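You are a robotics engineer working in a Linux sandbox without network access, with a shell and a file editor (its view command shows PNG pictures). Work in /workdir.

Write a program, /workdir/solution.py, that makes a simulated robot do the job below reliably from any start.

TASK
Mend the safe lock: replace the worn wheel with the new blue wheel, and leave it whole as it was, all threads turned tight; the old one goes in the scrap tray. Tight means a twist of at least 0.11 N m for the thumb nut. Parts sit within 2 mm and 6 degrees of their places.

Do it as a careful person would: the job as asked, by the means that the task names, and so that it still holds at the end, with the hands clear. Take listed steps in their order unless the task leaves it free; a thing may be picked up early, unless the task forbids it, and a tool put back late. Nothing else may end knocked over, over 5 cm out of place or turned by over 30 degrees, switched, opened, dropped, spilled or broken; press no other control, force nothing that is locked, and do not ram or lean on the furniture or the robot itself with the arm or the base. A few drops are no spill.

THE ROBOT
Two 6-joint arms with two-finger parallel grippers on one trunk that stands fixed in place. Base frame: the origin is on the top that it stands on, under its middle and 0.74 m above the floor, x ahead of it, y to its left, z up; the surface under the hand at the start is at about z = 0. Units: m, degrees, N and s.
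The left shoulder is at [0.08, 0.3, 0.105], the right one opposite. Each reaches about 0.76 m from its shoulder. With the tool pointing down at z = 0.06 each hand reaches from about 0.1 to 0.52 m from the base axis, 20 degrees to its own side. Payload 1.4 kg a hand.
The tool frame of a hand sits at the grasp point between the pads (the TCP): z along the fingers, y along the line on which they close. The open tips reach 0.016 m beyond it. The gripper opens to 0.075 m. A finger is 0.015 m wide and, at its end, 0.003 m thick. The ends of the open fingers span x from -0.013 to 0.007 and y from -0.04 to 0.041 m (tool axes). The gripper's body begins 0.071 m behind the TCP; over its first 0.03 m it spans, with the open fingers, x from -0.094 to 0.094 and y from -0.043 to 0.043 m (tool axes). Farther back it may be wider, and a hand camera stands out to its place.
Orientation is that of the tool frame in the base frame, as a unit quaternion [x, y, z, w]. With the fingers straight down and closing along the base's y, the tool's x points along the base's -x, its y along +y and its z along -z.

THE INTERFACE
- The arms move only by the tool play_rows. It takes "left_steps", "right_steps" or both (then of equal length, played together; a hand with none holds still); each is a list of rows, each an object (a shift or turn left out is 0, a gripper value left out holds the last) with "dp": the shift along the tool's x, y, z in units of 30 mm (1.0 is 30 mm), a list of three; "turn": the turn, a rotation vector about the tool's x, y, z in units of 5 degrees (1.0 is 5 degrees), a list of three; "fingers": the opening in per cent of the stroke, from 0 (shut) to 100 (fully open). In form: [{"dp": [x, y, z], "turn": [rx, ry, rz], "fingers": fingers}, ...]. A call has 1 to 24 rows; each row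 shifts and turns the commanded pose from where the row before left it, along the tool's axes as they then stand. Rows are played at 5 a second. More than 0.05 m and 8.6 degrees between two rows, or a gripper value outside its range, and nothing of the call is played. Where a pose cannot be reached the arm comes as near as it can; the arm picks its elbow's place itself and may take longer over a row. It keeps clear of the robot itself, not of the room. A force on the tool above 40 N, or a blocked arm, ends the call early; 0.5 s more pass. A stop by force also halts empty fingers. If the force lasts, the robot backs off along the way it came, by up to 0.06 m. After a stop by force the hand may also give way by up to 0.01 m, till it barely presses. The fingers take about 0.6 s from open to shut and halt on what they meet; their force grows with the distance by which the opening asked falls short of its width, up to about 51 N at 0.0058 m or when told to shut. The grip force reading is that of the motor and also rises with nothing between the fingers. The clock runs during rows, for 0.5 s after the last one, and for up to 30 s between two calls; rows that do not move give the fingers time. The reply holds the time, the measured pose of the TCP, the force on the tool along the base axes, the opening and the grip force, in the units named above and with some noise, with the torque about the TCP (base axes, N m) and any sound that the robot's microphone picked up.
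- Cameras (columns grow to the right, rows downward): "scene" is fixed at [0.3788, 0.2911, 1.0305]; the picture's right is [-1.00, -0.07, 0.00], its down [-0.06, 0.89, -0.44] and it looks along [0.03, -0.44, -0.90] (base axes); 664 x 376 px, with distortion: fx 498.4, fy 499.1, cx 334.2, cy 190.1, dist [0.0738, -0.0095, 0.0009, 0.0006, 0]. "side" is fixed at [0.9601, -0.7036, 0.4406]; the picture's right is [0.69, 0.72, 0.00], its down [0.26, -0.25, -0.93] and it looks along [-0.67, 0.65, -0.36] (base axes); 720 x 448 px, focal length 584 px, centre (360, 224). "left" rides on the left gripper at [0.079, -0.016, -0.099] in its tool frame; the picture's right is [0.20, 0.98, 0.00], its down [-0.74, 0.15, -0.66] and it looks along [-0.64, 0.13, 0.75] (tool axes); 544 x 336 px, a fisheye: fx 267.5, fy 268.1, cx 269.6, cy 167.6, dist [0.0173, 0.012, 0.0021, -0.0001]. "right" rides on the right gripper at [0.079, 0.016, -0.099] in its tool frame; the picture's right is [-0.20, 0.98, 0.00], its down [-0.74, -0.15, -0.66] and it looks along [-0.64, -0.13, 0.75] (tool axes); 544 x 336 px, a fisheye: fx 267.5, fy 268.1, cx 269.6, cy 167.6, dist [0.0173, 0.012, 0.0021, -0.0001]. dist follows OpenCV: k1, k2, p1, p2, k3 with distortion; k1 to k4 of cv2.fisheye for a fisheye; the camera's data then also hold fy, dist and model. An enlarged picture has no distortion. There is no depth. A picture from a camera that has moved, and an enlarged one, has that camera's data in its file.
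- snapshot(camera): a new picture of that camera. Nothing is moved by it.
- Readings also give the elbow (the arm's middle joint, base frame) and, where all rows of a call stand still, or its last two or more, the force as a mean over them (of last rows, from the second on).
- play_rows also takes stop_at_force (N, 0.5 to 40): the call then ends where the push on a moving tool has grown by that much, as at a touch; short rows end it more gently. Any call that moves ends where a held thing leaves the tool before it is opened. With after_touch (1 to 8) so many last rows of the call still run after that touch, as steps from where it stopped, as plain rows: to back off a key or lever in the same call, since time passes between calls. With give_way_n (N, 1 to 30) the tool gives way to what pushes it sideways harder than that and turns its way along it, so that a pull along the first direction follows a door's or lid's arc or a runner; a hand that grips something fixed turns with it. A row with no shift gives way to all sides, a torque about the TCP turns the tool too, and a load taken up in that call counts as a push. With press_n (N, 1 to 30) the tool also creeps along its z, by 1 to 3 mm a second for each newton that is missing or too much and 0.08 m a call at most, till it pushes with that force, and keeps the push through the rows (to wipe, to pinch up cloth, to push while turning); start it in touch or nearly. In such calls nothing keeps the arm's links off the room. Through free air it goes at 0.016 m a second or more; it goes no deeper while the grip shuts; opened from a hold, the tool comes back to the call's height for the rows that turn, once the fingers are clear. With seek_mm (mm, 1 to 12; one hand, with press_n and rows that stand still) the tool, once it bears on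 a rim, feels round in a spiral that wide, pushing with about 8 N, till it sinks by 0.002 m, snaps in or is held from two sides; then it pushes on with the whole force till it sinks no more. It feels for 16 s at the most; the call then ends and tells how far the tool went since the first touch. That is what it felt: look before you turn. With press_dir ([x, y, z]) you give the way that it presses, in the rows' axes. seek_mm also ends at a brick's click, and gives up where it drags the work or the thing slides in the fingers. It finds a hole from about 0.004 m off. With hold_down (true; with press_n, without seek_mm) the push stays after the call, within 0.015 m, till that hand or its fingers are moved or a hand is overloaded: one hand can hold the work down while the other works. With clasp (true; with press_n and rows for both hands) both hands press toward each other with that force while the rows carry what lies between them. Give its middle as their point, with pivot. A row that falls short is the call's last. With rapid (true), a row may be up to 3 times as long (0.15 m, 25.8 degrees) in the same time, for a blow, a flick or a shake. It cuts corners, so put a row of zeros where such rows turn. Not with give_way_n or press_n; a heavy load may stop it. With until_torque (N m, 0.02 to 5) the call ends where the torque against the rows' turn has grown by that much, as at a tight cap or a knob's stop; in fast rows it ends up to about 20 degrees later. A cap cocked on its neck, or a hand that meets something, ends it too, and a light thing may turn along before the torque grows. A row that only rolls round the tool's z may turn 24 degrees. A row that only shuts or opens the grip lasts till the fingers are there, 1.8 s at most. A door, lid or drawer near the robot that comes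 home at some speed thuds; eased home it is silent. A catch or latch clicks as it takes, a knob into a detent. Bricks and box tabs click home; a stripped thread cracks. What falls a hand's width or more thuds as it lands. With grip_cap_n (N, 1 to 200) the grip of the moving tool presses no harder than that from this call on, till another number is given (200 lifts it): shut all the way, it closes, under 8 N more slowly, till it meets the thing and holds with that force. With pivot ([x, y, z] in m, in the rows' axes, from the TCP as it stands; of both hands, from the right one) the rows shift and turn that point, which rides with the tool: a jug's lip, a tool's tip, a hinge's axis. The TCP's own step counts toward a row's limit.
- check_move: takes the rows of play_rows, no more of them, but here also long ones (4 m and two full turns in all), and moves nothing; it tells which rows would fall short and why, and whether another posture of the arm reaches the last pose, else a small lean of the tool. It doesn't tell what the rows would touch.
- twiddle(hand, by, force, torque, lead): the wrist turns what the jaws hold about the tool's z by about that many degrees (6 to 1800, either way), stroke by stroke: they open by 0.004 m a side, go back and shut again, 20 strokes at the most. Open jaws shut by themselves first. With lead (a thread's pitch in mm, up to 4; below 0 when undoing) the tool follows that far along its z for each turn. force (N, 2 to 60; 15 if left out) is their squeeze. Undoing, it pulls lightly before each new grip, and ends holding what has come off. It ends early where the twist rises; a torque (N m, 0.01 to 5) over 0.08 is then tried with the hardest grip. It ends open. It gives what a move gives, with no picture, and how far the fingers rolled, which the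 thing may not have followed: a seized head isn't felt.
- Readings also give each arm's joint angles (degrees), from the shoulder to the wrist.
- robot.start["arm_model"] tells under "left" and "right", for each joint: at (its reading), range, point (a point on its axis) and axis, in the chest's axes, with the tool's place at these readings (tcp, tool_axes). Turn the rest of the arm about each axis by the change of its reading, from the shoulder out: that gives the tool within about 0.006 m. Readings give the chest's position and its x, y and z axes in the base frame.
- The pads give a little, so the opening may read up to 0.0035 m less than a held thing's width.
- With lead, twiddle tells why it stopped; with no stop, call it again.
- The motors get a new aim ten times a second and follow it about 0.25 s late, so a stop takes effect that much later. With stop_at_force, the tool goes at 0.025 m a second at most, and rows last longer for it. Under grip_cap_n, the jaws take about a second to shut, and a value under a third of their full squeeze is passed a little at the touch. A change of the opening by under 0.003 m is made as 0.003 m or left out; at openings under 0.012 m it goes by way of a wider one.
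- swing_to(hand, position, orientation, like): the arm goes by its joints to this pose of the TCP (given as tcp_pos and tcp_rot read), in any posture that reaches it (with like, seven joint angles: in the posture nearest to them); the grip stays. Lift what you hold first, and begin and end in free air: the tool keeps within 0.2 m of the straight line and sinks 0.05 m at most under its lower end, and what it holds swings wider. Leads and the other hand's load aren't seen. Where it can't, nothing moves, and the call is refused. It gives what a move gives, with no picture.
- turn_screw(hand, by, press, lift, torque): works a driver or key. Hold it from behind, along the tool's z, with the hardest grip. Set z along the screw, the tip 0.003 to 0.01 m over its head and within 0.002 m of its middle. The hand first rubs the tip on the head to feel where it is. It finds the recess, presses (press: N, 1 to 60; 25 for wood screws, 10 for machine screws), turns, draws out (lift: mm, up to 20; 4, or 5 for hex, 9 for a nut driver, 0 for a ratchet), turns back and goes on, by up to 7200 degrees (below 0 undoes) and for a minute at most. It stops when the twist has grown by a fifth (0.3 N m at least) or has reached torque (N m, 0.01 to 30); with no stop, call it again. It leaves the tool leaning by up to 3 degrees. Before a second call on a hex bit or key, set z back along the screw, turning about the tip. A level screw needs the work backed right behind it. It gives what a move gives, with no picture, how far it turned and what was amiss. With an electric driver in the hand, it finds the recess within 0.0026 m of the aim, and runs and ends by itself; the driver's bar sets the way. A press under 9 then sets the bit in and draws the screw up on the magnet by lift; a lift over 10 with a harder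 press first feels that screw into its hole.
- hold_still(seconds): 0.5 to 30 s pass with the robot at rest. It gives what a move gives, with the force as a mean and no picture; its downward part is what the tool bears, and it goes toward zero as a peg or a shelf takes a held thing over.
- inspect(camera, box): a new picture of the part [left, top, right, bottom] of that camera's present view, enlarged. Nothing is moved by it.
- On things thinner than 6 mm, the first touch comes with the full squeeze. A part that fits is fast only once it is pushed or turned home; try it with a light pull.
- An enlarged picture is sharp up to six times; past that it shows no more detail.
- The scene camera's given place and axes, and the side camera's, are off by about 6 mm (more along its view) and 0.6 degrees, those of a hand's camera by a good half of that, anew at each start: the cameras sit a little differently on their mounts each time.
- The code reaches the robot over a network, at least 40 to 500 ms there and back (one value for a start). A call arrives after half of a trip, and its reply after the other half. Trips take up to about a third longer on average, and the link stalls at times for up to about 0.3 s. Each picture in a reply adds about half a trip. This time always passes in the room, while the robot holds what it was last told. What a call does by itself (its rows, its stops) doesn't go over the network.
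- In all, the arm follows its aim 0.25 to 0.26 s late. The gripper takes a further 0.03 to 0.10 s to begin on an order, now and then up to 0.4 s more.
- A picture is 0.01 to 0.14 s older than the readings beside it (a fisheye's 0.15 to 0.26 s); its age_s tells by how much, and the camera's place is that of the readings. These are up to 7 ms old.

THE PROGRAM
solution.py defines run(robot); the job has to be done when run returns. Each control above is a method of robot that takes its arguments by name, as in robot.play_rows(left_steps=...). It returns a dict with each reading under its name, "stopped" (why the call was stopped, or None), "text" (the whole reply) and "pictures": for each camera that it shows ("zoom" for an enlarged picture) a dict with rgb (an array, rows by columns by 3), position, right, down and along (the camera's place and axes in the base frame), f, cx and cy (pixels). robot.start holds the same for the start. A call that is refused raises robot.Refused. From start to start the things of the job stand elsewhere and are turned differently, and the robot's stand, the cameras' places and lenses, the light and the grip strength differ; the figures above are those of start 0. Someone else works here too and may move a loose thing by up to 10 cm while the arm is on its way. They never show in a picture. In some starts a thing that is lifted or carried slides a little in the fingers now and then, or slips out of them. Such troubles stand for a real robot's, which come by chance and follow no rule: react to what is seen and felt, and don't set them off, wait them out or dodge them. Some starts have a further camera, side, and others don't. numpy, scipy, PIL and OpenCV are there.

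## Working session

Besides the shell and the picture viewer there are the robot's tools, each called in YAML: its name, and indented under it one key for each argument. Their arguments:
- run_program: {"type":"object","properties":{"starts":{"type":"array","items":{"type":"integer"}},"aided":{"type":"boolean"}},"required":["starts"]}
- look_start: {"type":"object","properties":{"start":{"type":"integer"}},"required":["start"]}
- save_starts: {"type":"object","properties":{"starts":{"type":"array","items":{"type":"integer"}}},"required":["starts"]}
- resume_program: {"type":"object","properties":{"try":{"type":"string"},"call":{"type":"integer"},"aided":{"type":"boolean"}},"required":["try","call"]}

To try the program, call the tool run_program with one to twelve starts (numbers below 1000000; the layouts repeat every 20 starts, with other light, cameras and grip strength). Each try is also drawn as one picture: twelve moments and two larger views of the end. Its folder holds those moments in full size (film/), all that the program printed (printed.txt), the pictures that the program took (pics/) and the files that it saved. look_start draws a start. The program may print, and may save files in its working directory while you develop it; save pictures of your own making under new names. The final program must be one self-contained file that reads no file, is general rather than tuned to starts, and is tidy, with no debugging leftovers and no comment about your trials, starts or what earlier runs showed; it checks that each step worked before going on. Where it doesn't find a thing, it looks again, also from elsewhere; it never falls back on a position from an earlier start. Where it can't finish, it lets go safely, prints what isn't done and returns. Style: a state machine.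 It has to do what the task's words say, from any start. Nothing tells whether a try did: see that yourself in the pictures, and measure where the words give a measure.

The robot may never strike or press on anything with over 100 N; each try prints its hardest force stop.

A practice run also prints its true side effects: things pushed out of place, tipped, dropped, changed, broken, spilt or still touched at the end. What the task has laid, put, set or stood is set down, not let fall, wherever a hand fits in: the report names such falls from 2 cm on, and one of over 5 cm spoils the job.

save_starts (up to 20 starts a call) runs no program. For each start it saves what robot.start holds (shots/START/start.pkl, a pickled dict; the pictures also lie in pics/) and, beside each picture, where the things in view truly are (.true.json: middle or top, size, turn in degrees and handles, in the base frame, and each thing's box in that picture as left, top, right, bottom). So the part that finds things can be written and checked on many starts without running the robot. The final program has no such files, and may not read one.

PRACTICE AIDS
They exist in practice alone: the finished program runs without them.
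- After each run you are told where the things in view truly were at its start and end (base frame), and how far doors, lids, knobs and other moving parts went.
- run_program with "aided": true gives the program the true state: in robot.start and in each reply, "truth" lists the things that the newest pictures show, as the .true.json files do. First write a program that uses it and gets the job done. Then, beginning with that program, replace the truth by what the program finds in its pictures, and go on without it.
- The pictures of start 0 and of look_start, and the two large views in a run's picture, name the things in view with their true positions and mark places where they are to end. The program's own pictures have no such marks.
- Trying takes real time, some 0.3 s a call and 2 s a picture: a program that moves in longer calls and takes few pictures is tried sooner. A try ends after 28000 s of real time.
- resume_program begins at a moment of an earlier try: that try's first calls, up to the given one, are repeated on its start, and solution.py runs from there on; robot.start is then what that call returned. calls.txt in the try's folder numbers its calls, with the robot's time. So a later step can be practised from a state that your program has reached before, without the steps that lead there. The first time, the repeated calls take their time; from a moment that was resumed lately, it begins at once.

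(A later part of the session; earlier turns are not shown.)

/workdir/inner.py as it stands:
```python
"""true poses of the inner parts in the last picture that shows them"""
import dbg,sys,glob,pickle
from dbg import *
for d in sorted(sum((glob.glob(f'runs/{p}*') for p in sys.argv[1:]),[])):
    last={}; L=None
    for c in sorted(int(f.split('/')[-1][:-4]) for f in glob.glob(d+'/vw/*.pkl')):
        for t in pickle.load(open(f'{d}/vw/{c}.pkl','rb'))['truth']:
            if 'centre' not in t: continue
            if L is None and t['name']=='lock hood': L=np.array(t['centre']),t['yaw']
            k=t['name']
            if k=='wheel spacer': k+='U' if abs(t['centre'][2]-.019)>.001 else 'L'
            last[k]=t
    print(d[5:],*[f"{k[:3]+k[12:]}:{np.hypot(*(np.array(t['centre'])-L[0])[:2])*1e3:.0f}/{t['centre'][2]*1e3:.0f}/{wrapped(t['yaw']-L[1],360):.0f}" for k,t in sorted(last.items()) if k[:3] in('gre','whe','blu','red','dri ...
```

```bash
cd /workdir; cat src/f_hands.py
```

```text
# ---------------------------------------------------------------- handling

CLEAR_HEIGHT = 80 * MM
JAW_ROOM = 14 * MM
FULL_GRIP = 200
FIRM_GRIP = 35
LIGHT_GRIP = 10
STROKE_STEP = 7.5 * DEG
STROKE_SWING = 16 * DEG
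TIGHT = 0.11
TIPPING_LEAN = 47 * DEG
MOST_DRIFT = np.repeat([3.5 * MM, 2 * DEG], 3)


class Hand:
    """The working arm's ways of handling the parts. A grasp is the part's pose in the tool's frame."""

    def __init__(self, arm, bench):
        self.arm, self.bench = arm, bench
        self.drift, self.missed_grips = np.zeros(6), 0

    # -- choosing

    def is_clear(self, part, tool):
        """Whether the fingers can open and shut round the part there without the hand touching anything else."""
        bench = self.bench
        rims = np.vstack([carry(pose, thing.shape.rims()) for thing, pose in bench.places.items() if thing is not part])
        rims = rims[rims[:, 2] > carry(tool, (0, 0, TIP))[2] - part.hold + 2 * MM]
        corners = carry(tool, HAND_CORNERS * MM)
        if tilt_of(tool) > 15 * DEG and (bench.behind_lock(corners) - corners[:, 2] / 2).max() > 55 * MM:
            return False
        room = finger_bodies(part.width, JAW_ROOM).joined((HAND_BODY, np.eye(4)))
        return not len(rims) or room.gap(carry(inverse(tool), rims)) > 3 * MM

    def suits(self, part, grasp, pose, margin=1 * DEG):
        """Whether the part can be taken from that pose, or brought to it, in this grasp."""
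        arm, tool = self.arm, pose @ inverse(grasp)
        in_lock = BASE.distance(self.bench.places[BASE], pose[:3, 3]) == 0
        lift = in_lock * (max(part.entry, POST_TOP) - part.seat[2, 3])
        return (abs(arm.roll(tool)) < 112 * DEG - margin and abs(tool[2, 1]) < LEVEL and self.is_clear(part, tool)
                and all(arm.margin(shifted(tool, UP * height)) > margin for height in (0, lift + 15 * MM))
                and not (length(tool[:2, 3]) < 0.16 and arm.fouls_robot(tool)))

    def choose_grasp(self, part, *poses):
        """The most upright grasp that suits all these poses of the part, or None; misses make it try other sides."""
        favoured = wrapped(self.missed_grips // 2 * 66, 180)
        turns = [0] if part.period else sorted(range(-90, 90, 6), key=lambda degrees: abs(degrees - favoured))
        for lean, margin in (0, 4), (6, 4), (0, 1), (-6, 2), (12, 2), (-12, 2), (20, 2), (-20, 2), (30, 2), (-30, 2):
            tips = UP * (part.hold + 6 * MM * abs(np.sin(lean * DEG)))
            for degrees, back in itertools.product(turns, (0, 180)):
                grasp = inverse(tool_at(tips, (degrees + back) * DEG, lean * DEG))
                if all(self.suits(part, grasp, pose, margin * DEG) for pose in poses):
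                    return grasp
        return None

    def choose_spot(self, part, avoid=()):
        """A pose on the bare bench to which the held part can go, and from which it can be taken further."""
        bench = self.bench
        onward = part.grasps if part in FALLEN_NUTS else [self.choose_grasp(part, bench.seat(part))]
        for point in bench.free_spots(part, avoid):
            for swing in 0, 30, -30, 60, -60, 90, -90, 135, -135, 180:
                pose = upright(point, yaw_of(bench.places[BASE]) + swing * DEG)
                if self.suits(part, bench.in_hand, pose, 4 * DEG) and any(
                        grasp is None or self.suits(part, grasp, pose, 4 * DEG) for grasp in onward):
                    return pose
        raise Trouble(f"there is no room on the bench for the {part.name}")

    def choose_strokes(self, tips):
        """The tool's poses over the widest clockwise stroke that the arm can make round a nut."""
        arm, best = self.arm, []
        for lean in 0, 8, -8, 16:
            poses = [tool_at(tips, arm.bearing(tips) - k * STROKE_STEP, lean * DEG) for k in range(-15, 16)]
            for fine, run in itertools.groupby(poses, lambda pose: arm.margin(shifted(pose, UP * 10 * MM)) > 1.5 * DEG):
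                best = max(best, list(run) if fine else [], key=len)
            if len(best) > 18:
                break
        if len(best) < 6:
            raise Trouble("a thumb nut is out of the arm's reach")
        spare = max(0, len(best) - 24) // 2
        return best[spare:spare + 24]

    # -- moving

    def lowest(self, tool):
        bench = self.bench
        tips = carry(tool, (0, 0, TIP))[2]
        return min(tips, carry(tool @ bench.in_hand, bench.held.shape.rims())[:, 2].min()) if bench.held else tips

    def raised(self, tool):
        return shifted(tool, UP * max(0, CLEAR_HEIGHT - self.lowest(tool)))

    def rise(self):
        self.arm.move(self.raised(self.arm.goal), stride=8 * MM)

    def travel(self, goal, **options):
        """Go to the goal, if need be over the top of everything on the bench, and not round behind the lock."""
        arm, bench, way = self.arm, self.bench, difference(goal, self.arm.goal)
        if length(way[:2]) > 12 * MM or length(way[3:]) > 8 * DEG:
            self.rise()
            limit = max(0, bench.behind_lock(arm.goal[:3, 3]), bench.behind_lock(goal[:3, 3]))
            arm.move(*(shifted(tool, -bench.places[BASE][:3, 1] * max(0, bench.behind_lock(tool[:3, 3]) - limit))
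                       for tool in arm.route(arm.goal, self.raised(goal), 25 * MM, 6.5 * DEG)),
                     stride=45 * MM, swing=8 * DEG, **options)
        arm.move(goal, stride=10 * MM, **options)

    def holds(self, part):
        return abs(self.arm.opening() - part.width + 1.5 * MM) < 3 * MM

    def hover(self, part, grasp, height):
        """Bring the open fingertips this high over the part's top."""
        tool = shifted(self.bench.places[part] @ inverse(grasp), UP * (part.height - part.hold + height))
        self.travel(shifted(tool, UP * 8 * MM), opening=part.width + JAW_ROOM)
        if not self.arm.settle(tool, 2 * MM, 2 * MM) and self.arm.pose()[2, 3] > tool[2, 3] + 4 * MM:
            raise Trouble(f"something is in the way over the {part.name}")

    def take(self, part, grasp):
        arm, bench = self.arm, self.bench
        tool = bench.places[part] @ inverse(grasp)
        arm.settle(shifted(tool, UP * (part.height - part.hold + 3 * MM)))
        arm.move(shifted(tool, -UP * 3 * MM * (part is SPACER)), stride=3 * MM)
        for _ in range(3):
            if arm.pose()[2, 3] > tool[2, 3] + 1.5 * MM:
                arm.shift(-UP * 2 * MM)
        arm.relax()
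        arm.grip(0, grip_cap_n=FULL_GRIP)
        self.missed_grips = 0 if self.holds(part) else self.missed_grips + 1
        if self.missed_grips:
            raise Trouble(f"the fingers missed the {part.name}")
        self.now_holding(part, bench.places[part])

    def now_holding(self, part, pose):
        bench = self.bench
        bench.held, bench.in_hand = part, inverse(self.arm.pose()) @ pose
        bench.in_hand[1, 3] = 0
        bench.seated.discard(part)
        del bench.places[part]

    def lower(self, distance, push):
        """Bring the held part down by that distance and push a little beyond; tells how far it is short."""
        arm = self.arm
        level = arm.pose()[2, 3] - distance
        arm.shift(UP * (level - push - arm.goal[2, 3]), stride=3 * MM)
        return arm.pose()[2, 3] - level

    def let_go(self):
        arm, bench, part = self.arm, self.bench, self.bench.held
        arm.relax()
        pose = bench.held_pose()
        arm.grip(part.width + JAW_ROOM)
        bench.places[part], bench.held = upright(pose[:3, 3], yaw_of(pose)), None
        arm.shift(UP * (part.height - part.hold + 10 * MM))

    def set_down(self, pose):
        """Lay the held part on the bench; tells whether it got there."""
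        arm, bench = self.arm, self.bench
        self.travel(shifted(pose, UP * 14 * MM) @ inverse(bench.in_hand))
        bench.see_held()
        arm.settle(shifted(pose, UP * 10 * MM) @ inverse(bench.in_hand), 3 * MM, 3 * MM)
        if self.lower(bench.held_pose()[2, 3], 6 * MM) > 7 * MM:
            return False
        self.let_go()
        return True

    def thread_on(self, part):
        """Bring the held part's hole onto its post or stud; tells whether it went on.

        Where it lands on top instead, the camera tells how far the hand drifts on its way down,
        and later attempts spread out in a spiral.
        """
        arm, bench = self.arm, self.bench
        seat, sideways = bench.seat(part), np.array([1, 1, 0, 0, 0, 1])

        def over(height, aside=0):
            pose = shifted(seat, UP * (part.entry + height - seat[2, 3]) + aside)
            return nudged(pose, -self.drift) @ inverse(bench.in_hand)

        first = max(10 * MM, (BASE.height + 8 * MM - part.entry) * (part is HOOD))
        self.travel(over(first))
        arm.settle(over(first), 2 * MM, 3 * MM)
        bench.see_lock()
        bench.see_held()
        arm.settle(over(first), 1.2 * MM, 3 * MM)
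        for attempt in range(14):
            aside = turn(UP * attempt * 137.5 * DEG) @ (0.6 * MM * max(0, attempt - 1) ** 0.5, 0, 0)
            arm.move(over(9 * MM), stride=4 * MM)
            arm.settle(over(6 * MM, aside), across=0.5 * MM)
            start = difference(arm.pose(), over(6 * MM))
            if self.lower(bench.held_pose()[2, 3] - part.entry, 7 * MM) < -3 * MM:
                return True
            miss = difference(bench.sight_tool()[1] @ bench.in_hand, seat) - start
            self.drift = np.clip(self.drift + 0.65 * miss * sideways, -MOST_DRIFT, MOST_DRIFT)
            arm.move(over(6 * MM), stride=4 * MM)
            bench.see_held()
        self.drift = np.zeros(6)
        return False

    def lay_in_tray(self):
        """Set the held wheel on the tray's floor, leaning the hand outward as far as its reach asks for."""
        arm, bench, part = self.arm, self.bench, self.bench.held
        spot = carry(bench.places[TRAY], UP * TRAY_FLOOR)
        spot -= turn(UP * arm.bearing(spot)) @ (20 * MM, 0, 0)
        tool = self.leaning_over(spot + UP * 20 * MM)
        tool = shifted(tool, UP * (spot[2] - self.lowest(tool)))
        self.travel(self.raised(tool))
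        was = bench.places[TRAY]
        if not bench.see(TRAY, 30 * MM):
            return False
        tool = shifted(tool, bench.places[TRAY][:3, 3] - was[:3, 3])
        arm.move(self.raised(tool), shifted(tool, UP * 15 * MM), stride=8 * MM)
        landed = any(self.lower(8 * MM, 3 * MM) > 4 * MM for _ in range(6))
        floor = self.lowest(arm.pose())
        if not landed or floor > bench.places[TRAY][2, 3] + TRAY.height - 8 * MM:
            raise Trouble("the floor of the scrap tray is not felt where it should be")
        self.let_go()
        bench.places[part][2, 3] = floor
        return True

    def can_tip(self):
        """Whether leaning the hand outward would turn the held, fallen nut far enough toward upright."""
        axis = self.bench.held.axis
        return (tool_at(np.zeros(3), 0, TIPPING_LEAN) @ self.bench.in_hand)[2, :3] @ axis > axis[2] + 0.65

    def tip(self):
        """Set the held, fallen nut down with the hand leaning far outward, so that it settles a quarter turn further."""
        arm, bench, nut = self.arm, self.bench, self.bench.held
        for point, roll in itertools.product(bench.free_spots(HOOD), (0, 25, -25)):
            yaw = arm.bearing(point) + roll * DEG
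            tool = tool_at(point, yaw, TIPPING_LEAN)
            tool = shifted(tool, -UP * self.lowest(tool))
            if (arm.reach(point) > 0.3 and self.is_clear(nut, tool) and arm.margin(tool) > 3 * DEG
                    and arm.margin(tool_at(point + UP * 0.05, yaw)) > 3 * DEG and not arm.fouls_robot(tool)):
                self.travel(shifted(tool, UP * 12 * MM))
                arm.settle(shifted(tool, UP * 8 * MM), 3 * MM, 3 * MM)
                self.lower(self.lowest(arm.pose()), 5 * MM)
                self.let_go()
                self.travel(tool_at(point + UP * CLEAR_HEIGHT, yaw))
                return
        raise Trouble(f"there is no room on the bench to tip the {nut.name}")

    def viewpoints(self, point):
        """Poses high over the bench, in front of the lock, from which the hand camera sees the point."""
        arm = self.arm
        for swing in 0, 50, -50, 100, -100:
            yaw = arm.bearing(point) + swing * DEG
            away = (point - turn(UP * yaw) @ (50 * MM, 0, 0) - arm.pivots[0]) * (1, 1, 0)
            tips = arm.pivots[0] * (1, 1, 0) + unit(away) * np.clip(length(away), 0.21, 0.37) + UP * 0.1
            tool = tool_at(tips, yaw)
            in_front = self.bench.behind_lock(tips) < 30 * MM and abs(arm.bearing(tips)) < 100 * DEG
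            if in_front and length(tips[:2]) > 0.15 and arm.margin(tool) > DEG:
                yield tool

    def leaning_over(self, point):
        """The most upright pose of the tool with the fingertips at the point."""
        for lean in range(0, 52, 2):
            tool = tool_at(point, self.arm.bearing(point), lean * DEG)
            if self.arm.margin(tool) > 3 * DEG:
                return tool
        raise Trouble("that place is out of the arm's reach")

    # -- thumb nuts

    def reach_for_nut(self, nut, tool):
        """Bring the open fingers round the nut, at this pose of a stroke."""
        arm, opening = self.arm, nut.width + JAW_ROOM
        if length(arm.goal[:3, 3] - tool[:3, 3]) > 12 * MM:
            above = shifted(tool, UP * 18 * MM)
            self.travel(above, opening=opening)
            arm.settle(above, 2 * MM, 2 * MM)
            self.bench.see_lock()
            arm.settle(above, 1.5 * MM, 2 * MM)
        arm.move(tool, stride=4 * MM, swing=STROKE_SWING, rapid=True)
        arm.settle(tool, 1.2 * MM, 1.5 * MM, tries=3)

    def pinch_nut(self, nut, force):
        self.arm.grip(0, grip_cap_n=force)
        if not self.holds(nut):
            self.unpinch_nut(nut)
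            raise Trouble(f"the fingers missed the {nut.name}")

    def unpinch_nut(self, nut):
        self.arm.relax()
        self.arm.grip(nut.width + JAW_ROOM)

    def comes_free(self):
        """Pull lightly at the pinched nut; tells whether it came along."""
        arm, start = self.arm, self.arm.goal
        level = arm.pose()[2, 3]
        arm.shift(UP * 8 * MM)
        if arm.pose()[2, 3] > level + 4 * MM:
            return True
        arm.move(start, stride=8 * MM)
        return False
```

```bash
cd /workdir; cat src/g_job.py; cat dbg.py
```

```text
# ---------------------------------------------------------------- the job

ASIDE, SCRAP, UPRIGHT = "laid aside", "put in the scrap tray", "turned upright"
LOCK, RETIGHTENED = "fitted", "tightened again with both nuts on"
STEPS = ([(part, ASIDE) for part in (*NUTS, HOOD, CAM, RED_WHEEL, SPACER)] + [(WORN_WHEEL, SCRAP)]
         + [(part, LOCK) for part in (NEW_WHEEL, SPACER, RED_WHEEL, CAM, HOOD, *NUTS)]
         + [(nut, RETIGHTENED) for nut in NUTS])
SPARES = (NEW_WHEEL, STAND.height), (TRAY, 0.0)
TROUBLES_PER_STEP = 16
MOST_TURNING = 12 * 360 * DEG


class Job:
    """A state machine: each state is a method that does its work, checks it, and returns the next state."""

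    def __init__(self, robot):
        self.arms = [Arm(robot, side) for side in ("left", "right")]
        self.bench = Bench(robot)
        self.arm = self.hand = self.home = None
        self.steps, self.astray, self.lost_at = list(STEPS), False, {}
        self.threaded, self.undone, self.thread, self.idle_twists = set(NUTS), dict.fromkeys(NUTS, 0.0), 0.0, [0.0]
        self.resume = self.find_lock

    @property
    def part(self):
        return self.steps[0][0]

    @property
    def destination(self):
        return self.steps[0][1]

    # -- getting ready

    def find_lock(self):
        """Look with the scene camera; if that does not do, again with one hand after the other drawn back."""
        lock = self.spot_lock()
        for arm in self.arms:
            if lock is None:
                start = arm.goal
                self.draw_back(arm)
                lock = self.spot_lock()
                arm.move(start, stride=15 * MM)
        if lock is None:
            raise Trouble("the lock is not made out")
        bench = self.bench
        bench.places[BASE] = upright(lock[:3, 3] * (1, 1, 0), yaw_of(lock))
        for part, destination in STEPS:
            if destination in (ASIDE, SCRAP):
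                bench.places[part] = bench.seat(part)
                bench.seated.add(part)
        return self.choose_arm

    def spot_lock(self):
        bench = self.bench
        if not bench.search(CLOSED_LOCK, bench.scene, np.array([0.35, 0.0, 0.0]), 0.55):
            return None
        lock = bench.places.pop(CLOSED_LOCK)
        oriented = bench.orient_lock(lock, bench.scene)
        return None if oriented is None else upright(lock[:3, 3], yaw_of(oriented))

    @staticmethod
    def draw_back(arm):
        arm.regain_aim()
        arm.shift((-0.13, 0, 0), stride=15 * MM)

    def choose_arm(self):
        """The nearer arm works, unless it stands behind the lock, where the leaflet is in its way."""
        bench, lock = self.bench, self.bench.places[BASE]
        self.arms.sort(key=lambda arm: arm.reach(lock[:3, 3]) + 0.5 * max(0, carry(inverse(lock), arm.pivots[0])[1]))
        self.arm = bench.arm = self.arms[0]
        self.hand, self.home = Hand(self.arm, bench), self.arm.goal
        bench.see_bare()
        self.draw_back(self.arm)
        for thing, level in SPARES:
            bench.search(thing, bench.scene, lock[:3, 3] + UP * level, 0.45)
        self.home, self.resume = self.arm.goal, self.check_camera
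        return self.check_camera

    def check_camera(self):
        """Turn the hand till its fingertips stand out well from what lies behind them."""
        arm, tries = self.arm, []
        for degrees in 0, 50, 90, -50, -90:
            swing = turn(UP * degrees * DEG * np.sign(self.home[1, 3]))
            arm.move(frame(self.home[:3, 3], swing @ self.home[:3, :3]), opening=FULL_OPENING)
            tries.append(arm.find_mount())
            if tries[-1][1] > 0.9:
                break
        mount, share = max(tries, key=lambda one: one[1])
        if share < GOOD_SHARE:
            raise Trouble("the hand camera does not make out the fingertips")
        arm.mount, self.resume = mount, self.check_arm
        return self.check_arm

    def check_arm(self):
        """Look at the lock from several places to learn how far the readings are off, and feel the joints' friction."""
        arm, lock = self.arm, self.bench.places[BASE]
        along = min(yaw_of(lock), yaw_of(lock) + np.pi, key=lambda yaw: abs(wrapped(yaw - arm.bearing(lock[:3, 3]))))
        for back, swing, height, room in (45, 0, 100, 55), (20, 25, 90, 20), (0, -20, 85, 10), (0, 0, 90, 10):
            tool = tool_at(carry(upright(lock[:3, 3], along), np.array([-back, 0, height]) * MM), along + swing * DEG)
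            arm.move(tool)
            arm.ease_to(tool)
            self.bench.see_lock(room * MM)
        arm.find_friction()
        self.resume = self.find_spares
        return self.find_spares

    def find_spares(self):
        bench, lock = self.bench, self.bench.places[BASE][:3, 3]
        for thing, level in SPARES:
            if thing not in bench.places and not any(
                    bench.search(thing, eye, lock + UP * level, 0.45) for eye in self.outlooks(lock)):
                raise Trouble(f"the {thing.name} is nowhere to be seen")
        bench.places[STAND] = upright(bench.places[NEW_WHEEL][:3, 3] * (1, 1, 0))
        idle = self.arms[1]
        if length(idle.goal[:2, 3] - bench.places[TRAY][:2, 3]) < 0.25:
            idle.regain_aim()
            idle.shift(UP * 0.12, stride=15 * MM)
        self.resume = self.next_move
        return self.next_move

    def outlooks(self, centre):
        """Offers the cameras in turn, with the hand where it is and then at other places round the centre."""
        self.hand.rise()
        for tool in [None, *self.hand.viewpoints(centre), self.home]:
            if tool is not None:
                self.hand.travel(tool, opening=None if self.bench.held else FULL_OPENING)
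            yield from (self.arm, self.bench.scene)

    def find_again(self, thing):
        """Look for the thing round its last place, then farther off; gives the form in which it lies."""
        bench = self.bench
        last = bench.places.pop(thing)
        lost_at = self.lost_at.setdefault(thing, last[:3, 3] * (1, 1, 0))
        ring = [turn(UP * k * 60 * DEG) @ (1.5 * SEARCH_SPAN, 0, 0) for k in range(6)]
        try:
            for centre in lost_at + [np.zeros(3), *ring]:
                for eye in self.outlooks(centre) if bench.behind_lock(centre) < SEARCH_SPAN else ():
                    form = bench.look_round(thing, eye, upright(centre, yaw_of(last)))
                    if form:
                        return form
        finally:
            bench.places.setdefault(thing, last)
        raise Trouble(f"the {thing.name} is nowhere to be seen")

    # -- one part after the other

    def next_move(self):
        if not self.steps:
            return self.withdraw
        if self.part in self.threaded:
            return self.loosen if self.destination == ASIDE else self.run_down
        if not self.bench.held:
            return self.find_part if self.astray else self.approach
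        if self.destination == SCRAP:
            return self.scrap
        if self.destination == UPRIGHT and self.hand.can_tip():
            return self.tip
        if self.destination in (ASIDE, UPRIGHT):
            return self.lay_aside
        fits = self.hand.suits(self.part, self.bench.in_hand, self.bench.seat(self.part), 0.2 * DEG)
        return self.insert if fits else self.lay_aside

    def step_done(self):
        print(f"{self.part.name}: {self.destination}")
        self.steps.pop(0)
        return self.next_move

    def strokes(self):
        return self.hand.choose_strokes(carry(self.bench.seat(self.part), UP * 6 * MM))

    def loosen(self):
        arm, hand, nut, stroke = self.arm, self.hand, self.part, self.strokes()[::-1]
        while self.undone[nut] < MOST_TURNING:
            hand.reach_for_nut(nut, stroke[0])
            hand.pinch_nut(nut, FULL_GRIP)
            arm.move(*stroke[1::2], stroke[-1], swing=STROKE_SWING, rapid=True)
            self.undone[nut] += STROKE_STEP * (len(stroke) - 1)
            if hand.comes_free():
                self.threaded.remove(nut)
                self.undone[nut] = self.thread = max(self.thread, self.undone[nut])
                hand.now_holding(nut, upright(carry(arm.pose(), (0, 0, TIP)) - UP * 1.5 * MM, yaw_of(self.bench.seat(nut))))
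                hand.rise()
                self.bench.see_held()
                return self.next_move
            hand.unpinch_nut(nut)
        self.undone[nut] = 0
        raise Trouble(f"the {nut.name} does not come off")

    def grasp(self):
        """A grasp in which the part can go straight on; failing that, any in which it can be taken."""
        hand, part, pose = self.hand, self.part, self.bench.places[self.part]
        if part in FALLEN_NUTS:
            grasp = next((grasp for grasp in part.grasps if hand.suits(part, grasp, pose)), None)
        else:
            grasp = hand.choose_grasp(part, pose, self.bench.seat(part))
        if grasp is None:
            grasp = hand.choose_grasp(part, pose)
        if grasp is None:
            self.astray = True
            raise Trouble(f"the fingers cannot get at the {part.name}")
        return grasp

    def approach(self):
        """Make sure from a safe height that the part lies where it was last seen."""
        hand, bench, part = self.hand, self.bench, self.part
        if part not in bench.seated:
            hand.travel(hand.raised(bench.places[part] @ inverse(self.grasp())), opening=part.width + JAW_ROOM)
            if not bench.see(part, 16 * MM):
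                return self.find_part
        return self.pick

    def find_part(self):
        bench = self.bench
        if self.destination == UPRIGHT:
            fallen, _ = self.steps.pop(0)
            bench.places[self.part] = bench.places.pop(fallen)
        part, self.astray = self.part, True
        bench.seated.discard(part)
        form = self.find_again(part)
        self.astray, foot = False, bench.places[form][:3, 3]
        if form is not part:
            del bench.places[part]
            self.steps.insert(0, (form, UPRIGHT))
        elif self.destination == SCRAP and TRAY.distance(bench.places[TRAY], foot) == 0:
            return self.step_done
        elif length(foot[:2] - bench.seat(part)[:2, 3]) < 4 * MM and foot[2] < part.entry:
            bench.seated.add(part)
            self.threaded |= {part} & set(NUTS)
        raise Trouble(f"the {form.name} lay elsewhere than expected")

    def pick(self):
        hand, bench, part = self.hand, self.bench, self.part
        expected, grasp = bench.places[part], self.grasp()
        hand.hover(part, grasp, 8 * MM)
        if part in bench.seated:
            bench.see_lock()
        if not bench.see(part):
            return self.find_part
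        if length(difference(bench.places[part], expected)[3:]) > 5 * DEG:
            raise Trouble(f"the {part.name} is turned otherwise than thought")
        self.lost_at.clear()
        hand.take(part, grasp)
        hand.rise()
        bench.see_held()
        return self.next_move

    def tip(self):
        self.hand.tip()
        return self.find_part

    def lay_aside(self):
        hand, bench, part, taken = self.hand, self.bench, self.part, []
        while not hand.set_down(pose := hand.choose_spot(part, taken)):
            taken.append(pose[:3, 3])
            hand.rise()
        if not bench.see(part):
            raise Trouble(f"the {part.name} is not where it was laid")
        if self.destination != ASIDE:
            raise Trouble(f"the {part.name} has to be taken anew")
        return self.step_done

    def scrap(self):
        hand, bench, part = self.hand, self.bench, self.part
        if not hand.lay_in_tray():
            self.find_again(TRAY)
            raise Trouble("the scrap tray is not where it was")
        hand.rise()
        if not bench.see(part, 25 * MM) or TRAY.distance(bench.places[TRAY], bench.places[part][:3, 3]) > 0:
            raise Trouble(f"the {part.name} is not seen in the tray")
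        return self.step_done

    def insert(self):
        arm, hand, bench, part = self.arm, self.hand, self.bench, self.part
        if not hand.thread_on(part):
            raise Trouble(f"the {part.name} does not go on")
        if part in NUTS:
            return self.start_thread
        if hand.lower(bench.held_pose()[2, 3] - part.seat[2, 3], 4 * MM) > 2.5 * MM:
            bench.see_held()
            if hand.lower(bench.held_pose()[2, 3] - part.seat[2, 3], 6 * MM) > 2.5 * MM:
                raise Trouble(f"the {part.name} sticks on its way down")
        hand.let_go()
        bench.seated.add(part)
        return self.check_seat

    def check_seat(self):
        bench, part = self.bench, self.part
        yaw = yaw_of(bench.places[part])
        bench.places[part] = upright(bench.seat(part)[:3, 3], yaw)
        self.arm.ease_to(self.arm.goal)
        bench.see_lock()
        if not bench.see(part, 4 * MM):
            raise Trouble(f"the {part.name} is not seen in its place")
        off = difference(bench.places[part], bench.seat(part))
        if length(off[:3]) > 1.8 * MM or (part is not SPACER and abs(off[5]) > 3.5 * DEG):
            raise Trouble(f"the {part.name} sits {length(off[:3]) / MM:.1f} mm and {off[5] / DEG:.1f} degrees off")
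        return self.step_done

    def start_thread(self):
        """Press the nut lightly on the thread and give it its first turn before letting go."""
        arm, hand, bench, nut = self.arm, self.hand, self.bench, self.part
        hand.lower(bench.held_pose()[2, 3] - nut.seat[2, 3] - 5 * MM, 3 * MM)
        axis = frame(bench.seat(nut)[:3, 3])
        twists = [axis @ upright((0, 0, 0), -k * STROKE_STEP) @ inverse(axis) @ arm.goal for k in range(1, 21)]
        arm.move(*itertools.takewhile(lambda tool: arm.margin(tool) > 1.5 * DEG, twists), swing=8 * DEG)
        hand.let_go()
        bench.seated.add(nut)
        self.threaded.add(nut)
        return self.run_down

    def run_down(self):
        """Turn the nut as far as it was undone, in a grip so light that it slips once the nut is down."""
        arm, hand, nut, stroke = self.arm, self.hand, self.part, self.strokes()
        while self.undone[nut] > STROKE_STEP:
            hand.reach_for_nut(nut, stroke[0])
            hand.pinch_nut(nut, LIGHT_GRIP)
            self.undone[nut] -= STROKE_STEP * (len(stroke) - 1)
            arm.move(*(shifted(tool, -UP * MM) for tool in (*stroke[1::2], stroke[-1])), swing=STROKE_SWING, rapid=True)
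            self.idle_twists.append(arm.twist())
            hand.unpinch_nut(nut)
        self.bench.places[nut] = self.bench.seat(nut)
        return self.tighten

    def tighten(self):
        """Turn on in a firm grip till it slips round the nut, with even its mean twist above what counts as tight."""
        arm, hand, nut, stroke = self.arm, self.hand, self.part, self.strokes()
        sweep, idle = stroke[max(0, len(stroke) // 2 - 5):][:11], np.median(self.idle_twists[-12:])
        for force in [FIRM_GRIP] * 4 + [1.3 * FIRM_GRIP] * 8:
            hand.reach_for_nut(nut, sweep[0])
            hand.pinch_nut(nut, force)
            twists = []
            for tool in sweep[1:]:
                arm.move(tool, swing=3 * DEG)
                twists.append(arm.twist() - idle)
            hand.unpinch_nut(nut)
            if np.mean(twists) > TIGHT:
                print(f"{nut.name}: turned with {np.mean(twists):.2f} N m in the mean, {max(twists):.2f} N m at the most")
                return self.check_nut
        self.steps.insert(0, (nut, ASIDE))
        raise Trouble(f"the {nut.name} does not get tight")

    def check_nut(self):
        bench, nut = self.bench, self.part
        self.arm.shift(UP * 16 * MM)
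        bench.see_lock()
        if not bench.see(nut, 4 * MM) or bench.places[nut][2, 3] > nut.seat[2, 3] + 1.8 * MM:
            raise Trouble(f"the {nut.name} is not seen down on the hood")
        return self.step_done

    # -- endings and mishaps

    def withdraw(self):
        self.hand.travel(self.home, opening=FULL_OPENING)
        print("The lock is mended.")

    def recover(self):
        """Get the hand into free air, and take note if a part has left it."""
        arm, bench = self.arm, self.bench
        if arm:
            part = bench.held
            if part and not self.hand.holds(part):
                bench.places[part] = upright(bench.held_pose()[:3, 3] * (1, 1, 0), yaw_of(bench.held_pose()))
                bench.held, self.astray = None, True
            if self.steps and not bench.held:
                arm.grip(self.part.width + JAW_ROOM)
            self.hand.rise()
            arm.regain_aim()
        return self.resume

    def give_up(self):
        """Lay down what is held, and take the hand out of the way."""
        if self.arm:
            self.recover()
            if self.bench.held:
                self.hand.set_down(self.hand.choose_spot(self.bench.held))
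            self.hand.travel(self.home)


def run(robot):
    job, troubles = Job(robot), Counter()
    state = job.find_lock
    while state and max(troubles.values(), default=0) <= TROUBLES_PER_STEP + 3:
        try:
            state = state()
        except (Trouble, ValueError, robot.Refused) as trouble:
            print(f"Trouble: {trouble}.")
            troubles.update(job.steps[:1] or [None])
            state = job.recover if max(troubles.values()) <= TROUBLES_PER_STEP else job.give_up
    for part, destination in job.steps:
        print(f"Not done: the {part.name} is not {destination}.")
"""dev wrapper: runs lib.run with logging; pickles the job at each state for resuming."""
import sys,os,pickle,copyreg,time,traceback,functools
os.environ['OMP_NUM_THREADS']=os.environ['OPENBLAS_NUM_THREADS']='1'
sys.path.insert(0,'/workdir')
import numpy as np, cv2
cv2.setNumThreads(1)
import lib
from lib import *
import tools
np.set_printoptions(suppress=True,linewidth=200,precision=1)
THINGS=[*NUTS,HOOD,CAM,SPACER,RED_WHEEL,WORN_WHEEL,NEW_WHEEL,BASE,CLOSED_LOCK,TRAY,STAND,*FALLEN_NUTS]
def thing(i): return THINGS[i]
for c in (Thing,Part,FallenNut): copyreg.pickle(c,lambda t:(thing,(THINGS.index(t),)))
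def six(d): return np.r_[d[:3]/MM,d[3:]/DEG]
class Proxy:
    def __init__(s,r,n=0): s.r,s.n,s.t,s.truth,s.pic,s.start,s.Refused=r,n,0,[],0,r.start,r.Refused
    def __reduce__(s): return (int,())
    def __getattr__(s,k):
        f=getattr(s.r,k)
        def call(**kw):
            s.n+=1; out=f(**kw); s.t=out.get('t',s.t); s.truth=out.get('truth',s.truth); s.pic+=bool(out.get('pictures'))
            extra={k:v for k,v in out.items() if not k.startswith(('right_','left_','chest','stop','right joints allow','left joints allow')) and k not in('pictures','text','t','truth') and v and 'would fall' not in k}
            if extra: print('   !',s.n,extra)
            return out
        return call
NOTE=[""]; R=None; FITS=[]; VIEWS=[]
def tru(part=None):
    key={'outer thumb nut':'nut','bolt-side thumb nut':'nut','drive cam':'cam'}.get(part.name,'nut' if 'nut' in part.name else part.name) if part else ''
    return ' '.join(f"<{t['name'][:6]} {np.array(t['centre'])*1000} y{t.get('yaw')} t{t.get('tilt')}>" for t in R.truth if 'centre' in t and key in t['name'] and not any(w in t['name'] for w in('box','leaflet')))
def wrap(cls,name,after):
    f=getattr(cls,name)
    @functools.wraps(f)
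    def g(self,*a,**k):
        n0=len(FITS); before=after(self,None,None,a,True); out='raised'
        try: out=f(self,*a,**k); return out
        finally: after(self,out,before,a,False,FITS[n0:])
    setattr(cls,name,g)
def best(fits): 
    m=best_of(fits) if fits else None; note,NOTE[0]=NOTE[0],''
    return f'{m.share:.2f}/{m.count}'+(f'x{len(fits)}' if len(fits)>2 else '')+' '+note if m else '-'
def install():
    fit0=lib.fit
    def fit(shape,guess,view,*a):
        m=fit0(shape,guess,view,*a); FITS.append(m); VIEWS[:]=max(VIEWS*(bool(VIEWS) and VIEWS[0][0] is view)+[(view,shape,m.pose,m.count*m.share)],key=lambda x:x[3]),; return m
    view0=Bench.view; os.makedirs('vw',exist_ok=True)
    def view(b,eye,points,subjects=()):
        v=view0(b,eye,points,subjects); a=b.arm
        pickle.dump(dict(jpg=cv2.imencode('.jpg',v.image.astype(np.uint8),[1,96])[1],f=v.f,centre=v.centre,pose=v.pose,hand=eye is a,subjects=list(subjects),places=b.places,seated=b.seated,held=b.held,in_hand=b.in_hand,mount=a and a.mount,opening=a and a.opening(),state=STATE[0],truth=R.truth),open(f'vw/{R.n}.pkl','wb'))
        return v
    Bench.view=view
    lib.fit=fit
    notch0=lib.notch_turn
    def notch(*a):
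        out=notch0(*a); NOTE[0]=f'n{out/DEG:.1f}'; return out
    lib.notch_turn=notch
    def shot(tag):
        if VIEWS:
            v,s,p,_=VIEWS[0]; cv2.imwrite(f'bad_{R.n}_{tag}.jpg',tools.draw(v,(s,p))[...,::-1])
    def lock(b,out,before,a,pre,fits=()):
        if pre: return
        ok=not isinstance(out,str)
        print(f'    lock {best(fits)}',six(difference(out[1],out[0])) if ok else out,*(('held-seat',six(difference(out[1]@b.in_hand,b.seat(b.held)))) if ok and b.held else ()),f'#{R.n}')
        out='' if ok else out
        if out=='raised' or max(m.share for m in fits)<.72: shot('lock')
    def held(b,out,before,a,pre,fits=()):
        if pre: return b.in_hand
        print(f'    held {best(fits)}',six(difference(b.in_hand,before)),f'#{R.n}')
        if out=='raised' or max(m.share for m in fits)<.7: shot('held')
    def rec(b,out,before,a,pre,fits=()):
        if pre: return
        th=a[0]; p=b.places.get(th)
        print(f'    see {th.name[:9] if th not in FALLEN_NUTS else 'nut '+th.name[-4:]} {type(a[2]).__name__[:3]} {out} {best(fits)}',*((p[:3,3]/MM,f'y{yaw_of(p)/DEG:.1f} t{tilt_of(p)/DEG:.0f}','d',six(difference(p,a[1]))[:3]) if out is True else (a[1][:3,3]/MM,)),tru(th),f'#{R.n}')
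        if out is not True or max(m.share for m in fits)<.7: shot('see')
    def lower(h,out,before,a,pre,fits=()):
        if pre: return
        b=h.bench; print('    lower',*(('drift',six(h.drift)[[0,1,5]]) if a[1]==7*MM else ()),np.array(a)/MM,'short',out if out=='raised' else round(out/MM,1),'at',b.held_pose()[:3,3]/MM,'F',h.arm.reply[h.arm.side+'_force'])
    def grip(a,out,before,args,pre,fits=()):
        if not pre and args[0]==0 and STATE[0] not in('loosen','run_down'): print('    grip',round(a.opening()/MM,1),'tips',carry(a.pose(),(0,0,TIP))/MM,'h',round(heading(a.pose())/DEG),'tilt',round(tilt_of(a.pose())/DEG),'F',a.reply[a.side+'_force'])
    def free(h,out,before,a,pre,fits=()):
        if pre: return print(f'{h.arm.twist():.2f}',end=' ')
        if out: print('free')
    def unpinch(h,out,before,a,pre,fits=()):
        if pre and STATE[0]=='run_down': print(f'{h.arm.twist():.2f}',end=' ')
        if not pre and STATE[0]=='tighten' and R.truth:
            R.snapshot(camera=h.arm.side); print('YAW',[x['yaw'] for x in R.truth if x['name']=='thumb nut' and x['centre'][2]>.05])
    def friction(a,out,before,args,pre,fits=()):
        if not pre: print('    drag',(a.drag/DEG*10).round(),'droop',(a.droop/DEG*10).round(),'offs',a.offsets[:6]/DEG,a.offsets[6:]/MM)
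    def mount(a,out,before,args,pre,fits=()):
        if not pre: print('    mount',best(fits),(out[0]-a.read_mount)[:3,3]/MM)
    for c,n,f in((Bench,'sight_tool',lock),(Bench,'see_held',held),(Bench,'recognise',rec),(Hand,'lower',lower),(Arm,'grip',grip),(Hand,'comes_free',free),(Hand,'unpinch_nut',unpinch),(Arm,'find_friction',friction),(Arm,'find_mount',mount)): wrap(c,n,f)
    settle0=Arm.settle; miss0=Arm.joint_miss; LAGS=[]
    def joint_miss(a):
        m=miss0(a); LAGS.append((m,difference(a.pose(),a.goal))); return m
    def settle(a,*args,**k):
        LAGS.clear(); ok=settle0(a,*args,**k)
        if not ok:
            print('    UNSETTLED',R.n,'q',a.posture/DEG,'droop',a.droop/DEG)
            for m,d in LAGS: print('       lag',m/DEG,'miss',d[:3]/MM)
        return ok
    Arm.settle,Arm.joint_miss=settle,joint_miss
    hits0=View.hits
    def hits(v,*a):
        h=hits0(v,*a); print('    hits',h.sum(),len(h)); return h
    View.hits=hits
    twist0=Arm.twist
    def twist(a):
        v=twist0(a)
        if STATE[0]=='tighten': print(v,end=',')
        return v
    Arm.twist=twist
STATE=['']
def main(robot,saved=None,stop=None,prepare=None,most=10):
    global R
    install(); R=Proxy(robot); screen=sys.stdout; sys.stdout=open('log.txt','w',buffering=1)
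    if saved:
        job,name,R.n=pickle.load(open(saved,'rb')); job.bench.scene.robot=R; reply=R.hold_still(seconds=0.5)
        for a in job.arms: a.robot,a.reply=R,reply
        state=getattr(job,name); job.hand.__dict__.setdefault('drift',np.zeros(6)); job.__dict__.setdefault('astray',False); job.__dict__.setdefault('lost_at',{}); job.hand.__dict__.setdefault('missed_grips',0)
        for a in job.arms: a.limits[ELBOW,0]=LEAST_BEND
        if hasattr(job,'turned'): job.undone=job.turned; job.idle_twists=job.idle_twist; job.__dict__.setdefault('thread',max(job.turned.values()))
    else: job=Job(R); state=job.find_lock
    if prepare: state=prepare(job,R) or state
    os.makedirs('st',exist_ok=True); troubles=Counter()
    while state:
        STATE[0]=name=state.__name__
        if name not in('next_move','step_done'):
            print(f'\n[{name} {job.steps[0][0].name if job.steps else ""}] t={R.t:.0f} call={R.n} cpu={time.process_time():.0f}'.lstrip('\n' if name not in('tighten','check_nut') else ''),flush=True)
            for a in job.arms: a.lens=dict(a.lens,rgb=np.zeros(a.lens['rgb'].shape[:2],bool)); a.reply={k:v for k,v in a.reply.items() if k!='pictures'}
            job.bench.scene.lens=dict(job.bench.scene.lens,rgb=np.zeros(job.bench.scene.lens['rgb'].shape[:2],bool))
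            pickle.dump((job,name,R.n),open(f'st/{R.n}.pkl','wb'))
            if stop and stop(job,name): break
        try: state=state()
        except (Trouble,robot.Refused) as t:
            print(f'TROUBLE: {t} (call {R.n})'); troubles.update(job.steps[:1] or [None])
            state=job.recover if max(troubles.values())<=most else None
        except Exception: traceback.print_exc(file=sys.stdout); break
    np.set_printoptions(precision=1); print('END t',R.t,'calls',R.n); R.snapshot(camera='scene'); print(tru())
    sys.stdout=screen; L=open('log.txt').read().split('\n')
    print(*[l[:130] for l in L if l.startswith(('TROUBLE','END','Trace'))][-7:],sep='\n')
    return job
```

```bash
cd /workdir; python3 st.py 044; python3 inner.py 044; for d in runs/044*; do echo $d; grep -c . $d/log.txt; grep TROUBLE $d/log.txt | cut -c1-120 | head -12; done
```

```text
044_start101 high  0 1 2 0 0 0 1 1 | pecks 2 1 | tight | low lock:0.69/331 1
044_start102 high  1 1 1 1-1 0 1 1 1 1 1 0 1 0 1 | pecks 1 1 1 1 2 1 1 | tight 0.17 0.16 0.14 0.11 | low held:0.71/50 held:0.68/69 2
044_start103 high  2 1 1 0 0 2 0 3 1 1 2 1 0 | pecks 3 1 2 1 1 1 1 | tight 0.16 0.14 0.14 0.12 | low held:0.70/71 1
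044_start104 high  0 1 1 1 1-1 1 1 1 2 1 2 | pecks 2 2 1 1 1 1 1 | tight 0.14 0.14 0.16 0.14 | low held:0.70/49 held:0.68/68 2
044_start105 high -1 1 0 0 0 1 1 1 1 1 1 1 | pecks 2 1 1 2 1 1 1 | tight 0.21 0.24 0.24 0.20 | low held:0.63/98 scrap:0.71 held:0.61/43 held:0.68/73 lock:0.70/305 5
044_start107 high  2 1 2 0 1 1 1 1 1 1 1 1 | pecks 1 1 1 1 1 2 1 | tight 0.18 0.18 0.16 0.18 | low held:0.68/70 1
044_start109 high  0 1 1 0 1 1 0 2 1 0 1-1 | pecks 2 1 1 1 1 2 1 | tight 0.20 0.19 0.20 0.19 | low held:0.66/67 1
044_start115 high  0 1-1 1 1 0 0 1 0 0 0 0 | pecks 1 1 1 1 1 1 2 | tight 0.13 0.21 0.16 0.20 | low 0
044_start116 high  1 1 0 0 0 1 1 1 0 1 2 0 | pecks 1 1 1 1 1 1 2 | tight 0.16 0.23 0.20 0.23 | low 0
044_start120 high  1 2 1 0 1 1 0 0 1 1 0 1 1 1 | pecks 1 1 1 1 1 1 2 | tight 0.13 0.13 0.13 0.13 | low held:0.69/48 1
044_start126 high  1 0 1 1 0 0 1 1 0 0 1 0 | pecks 1 1 1 1 1 1 2 | tight 0.15 0.16 0.18 0.15 | low held:0.69/49 1
044_start60 high  1 0-1 1-2 0 2 1 1 1 1 1 1 1 1 | pecks 0 1 1 1 1 1 7 2 | tight 0.15 0.18 0.14 0.16 | low held:0.69/49 lock:0.70/375 2
044_start101 blu:0/25/0 dri:134/4/0 gre:0/14/0 loc:156/22/0 red:193/4/2 wheL:0/19/0 wheU:1/31/0
044_start102 blu:0/25/2 dri:0/44/0 gre:0/14/0 loc:1/30/0 red:0/37/0 wheL:0/19/0 wheU:0/31/1
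044_start103 blu:0/25/0 dri:0/44/1 gre:0/14/0 loc:0/30/0 red:0/37/0 wheL:1/19/0 wheU:0/31/1
044_start104 blu:0/25/2 dri:0/44/0 gre:0/14/0 loc:1/30/0 red:0/37/0 wheL:1/19/0 wheU:0/31/1
044_start105 blu:0/25/1 dri:0/44/0 gre:0/14/0 loc:1/30/0 red:0/37/0 wheL:0/19/0 wheU:0/31/1
044_start107 blu:0/25/0 dri:0/44/0 gre:0/14/0 loc:1/30/0 red:0/37/0 wheL:0/19/0 wheU:0/31/0
044_start109 blu:0/25/0 dri:1/44/0 gre:0/14/0 loc:0/30/0 red:0/37/1 wheL:0/19/0 wheU:0/31/-1
044_start115 blu:0/25/0 dri:0/44/0 gre:0/14/0 loc:0/30/0 red:0/37/0 wheL:0/19/0 wheU:0/31/0
044_start116 blu:0/25/-1 dri:0/44/0 gre:0/14/0 loc:0/30/0 red:0/37/0 wheL:0/19/0 wheU:0/31/0
044_start120 blu:0/25/0 dri:0/44/0 gre:0/14/0 loc:1/30/0 red:0/37/0 wheL:0/19/0 wheU:1/31/0
044_start126 blu:0/25/0 dri:0/44/0 gre:0/14/0 loc:1/30/0 red:0/37/0 wheL:0/19/0 wheU:1/31/-1
044_start60 blu:0/25/-1 dri:0/44/0 gre:0/14/0 loc:1/30/0 red:0/37/-1 wheL:0/19/0 wheU:1/31/0
runs/044_start101
192
TROUBLE: the arm ended 31 mm from its aim: stopped in row 5 (left hand): the held thing left the tool; the commanded pos
TROUBLE: the worn wheel lay elsewhere than expected (call 400)
TROUBLE: the red wheel is nowhere to be seen (call 639)
TROUBLE: the red wheel is nowhere to be seen (call 779)
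TROUBLE: the red wheel is nowhere to be seen (call 919)
TROUBLE: the red wheel is nowhere to be seen (call 1057)
TROUBLE: the red wheel is nowhere to be seen (call 1195)
TROUBLE: the red wheel is nowhere to be seen (call 1334)
TROUBLE: the red wheel is nowhere to be seen (call 1472)
TROUBLE: the red wheel is nowhere to be seen (call 1610)
TROUBLE: the red wheel is nowhere to be seen (call 1750)
TROUBLE: the red wheel is nowhere to be seen (call 1889)
runs/044_start102
299
TROUBLE: the arm ended 31 mm from its aim: stopped in row 6 (left hand): the held thing left the tool; the commanded pos
TROUBLE: the blue wheel lay elsewhere than expected (call 441)
TROUBLE: the arm ended 29 mm from its aim: stopped in row 4 (left hand): the arm was blocked; the commanded pose is now 
TROUBLE: the arm ended 11 mm from its aim: stopped in row 5 (left hand): the arm was blocked; the commanded pose is now 
TROUBLE: the blue wheel has to be taken anew (call 482)
TROUBLE: the arm ended 54 mm from its aim: stopped in row 5 (left hand): the held thing left the tool; the commanded pos
TROUBLE: the bolt-side thumb nut lay elsewhere than expected (call 818)
runs/044_start103
259
TROUBLE: the arm ended 29 mm from its aim: stopped in row 8 (left hand): the held thing left the tool; the commanded pos
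TROUBLE: the red wheel lay elsewhere than expected (call 526)
runs/044_start104
261
0.07 0.04 0.04 0.05 0.06 0.04 0.03 0.05 0.02 -0.06 0.02 0.04 TROUBLE: the arm ended 16 mm from its aim: stopped in row 9
runs/044_start105
256
runs/044_start107
242
runs/044_start109
248
runs/044_start115
253
TROUBLE: the hood lay elsewhere than expected (call 535)
0.02 0.08 0.05 0.04 0.05 0.06 0.03 0.05 0.04 0.05 0.05 0.08 TROUBLE: the arm ended 20 mm from its aim: stopped in row 8 
runs/044_start116
257
TROUBLE: the bolt-side thumb nut lay elsewhere than expected (call 758)
runs/044_start120
271
TROUBLE: the spacer is not where it was laid (call 374)
TROUBLE: the arm ended 24 mm from its aim: stopped in row 10 (right hand): the held thing left the tool; the commanded p
TROUBLE: the hood lay elsewhere than expected (call 573)
0.19,0.24,0.33,0.27,0.06,0.18,TROUBLE: the arm ended 19 mm from its aim: stopped in row 3 (right hand): the held thing l
runs/044_start126
242
runs/044_start60
297
TROUBLE: the arm ended 114 mm from its aim: stopped in row 6 (right hand): the held thing left the tool; the commanded p
TROUBLE: the blue wheel lay elsewhere than expected (call 423)
TROUBLE: the arm ended 7 mm from its aim: stopped in row 11 (right hand): the held thing left the tool; the commanded po
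TROUBLE: the red wheel lay elsewhere than expected (call 511)
TROUBLE: the arm ended 46 mm from its aim: stopped in row 6 (right hand): the held thing left the tool; the commanded po
TROUBLE: the drive cam lay elsewhere than expected (call 563)
0.04 0.03 0.04 0.03 0.06 0.08 0.05 0.07 0.03 0.01 0.02 0.01 TROUBLE: the arm ended 17 mm from its aim: stopped in row 13
```

```bash
cd /workdir; for s in 60 116; do echo == $s; grep -A12 -E '^\[tighten' runs/044_start$s/log.txt | grep -E 'tighten|YAW|turned with' | cut -c1-170; done
```

```text
== 60
[tighten outer thumb nut] t=1128 call=791 cpu=58
0.12,0.25,0.29,0.26,0.22,0.1,0.19,0.23,0.19,0.03,YAW [107.0]
outer thumb nut: turned with 0.15 N m in the mean, 0.26 N m at the most
[tighten bolt-side thumb nut] t=1378 call=940 cpu=67
0.3,0.17,0.09,0.32,0.33,0.38,0.2,0.11,0.22,0.25,YAW [107.0, 52.0]
bolt-side thumb nut: turned with 0.18 N m in the mean, 0.32 N m at the most
[tighten outer thumb nut] t=1399 call=959 cpu=70
0.25,0.18,0.08,0.21,0.25,0.28,0.18,0.07,0.22,0.28,YAW [90.0, 52.0]
outer thumb nut: turned with 0.14 N m in the mean, 0.22 N m at the most
outer thumb nut: tightened again with both nuts on
[tighten bolt-side thumb nut] t=1433 call=985 cpu=74
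0.15,0.32,0.2,0.12,0.17,0.3,0.26,0.12,0.23,0.29,YAW [90.0, 50.0]
bolt-side thumb nut: turned with 0.16 N m in the mean, 0.26 N m at the most
bolt-side thumb nut: tightened again with both nuts on
== 116
[tighten outer thumb nut] t=1183 call=727 cpu=42
0.23,0.17,0.13,0.3,0.24,0.25,0.15,0.19,0.31,0.27,YAW [105.0]
outer thumb nut: turned with 0.16 N m in the mean, 0.24 N m at the most
[tighten bolt-side thumb nut] t=1502 call=903 cpu=57
0.19,0.12,0.22,0.35,0.41,0.27,0.17,0.27,0.34,0.32,YAW [105.0, -87.0]
bolt-side thumb nut: turned with 0.23 N m in the mean, 0.37 N m at the most
[tighten outer thumb nut] t=1526 call=922 cpu=60
0.24,0.26,0.34,0.3,0.16,0.16,0.34,0.26,0.19,0.19,YAW [88.0, -87.0]
outer thumb nut: turned with 0.20 N m in the mean, 0.30 N m at the most
outer thumb nut: tightened again with both nuts on
[tighten bolt-side thumb nut] t=1564 call=948 cpu=63
0.29,0.39,0.17,0.16,0.42,0.28,0.18,0.13,0.36,0.31,YAW [88.0, -89.0]
bolt-side thumb nut: turned with 0.23 N m in the mean, 0.38 N m at the most
bolt-side thumb nut: tightened again with both nuts on
```

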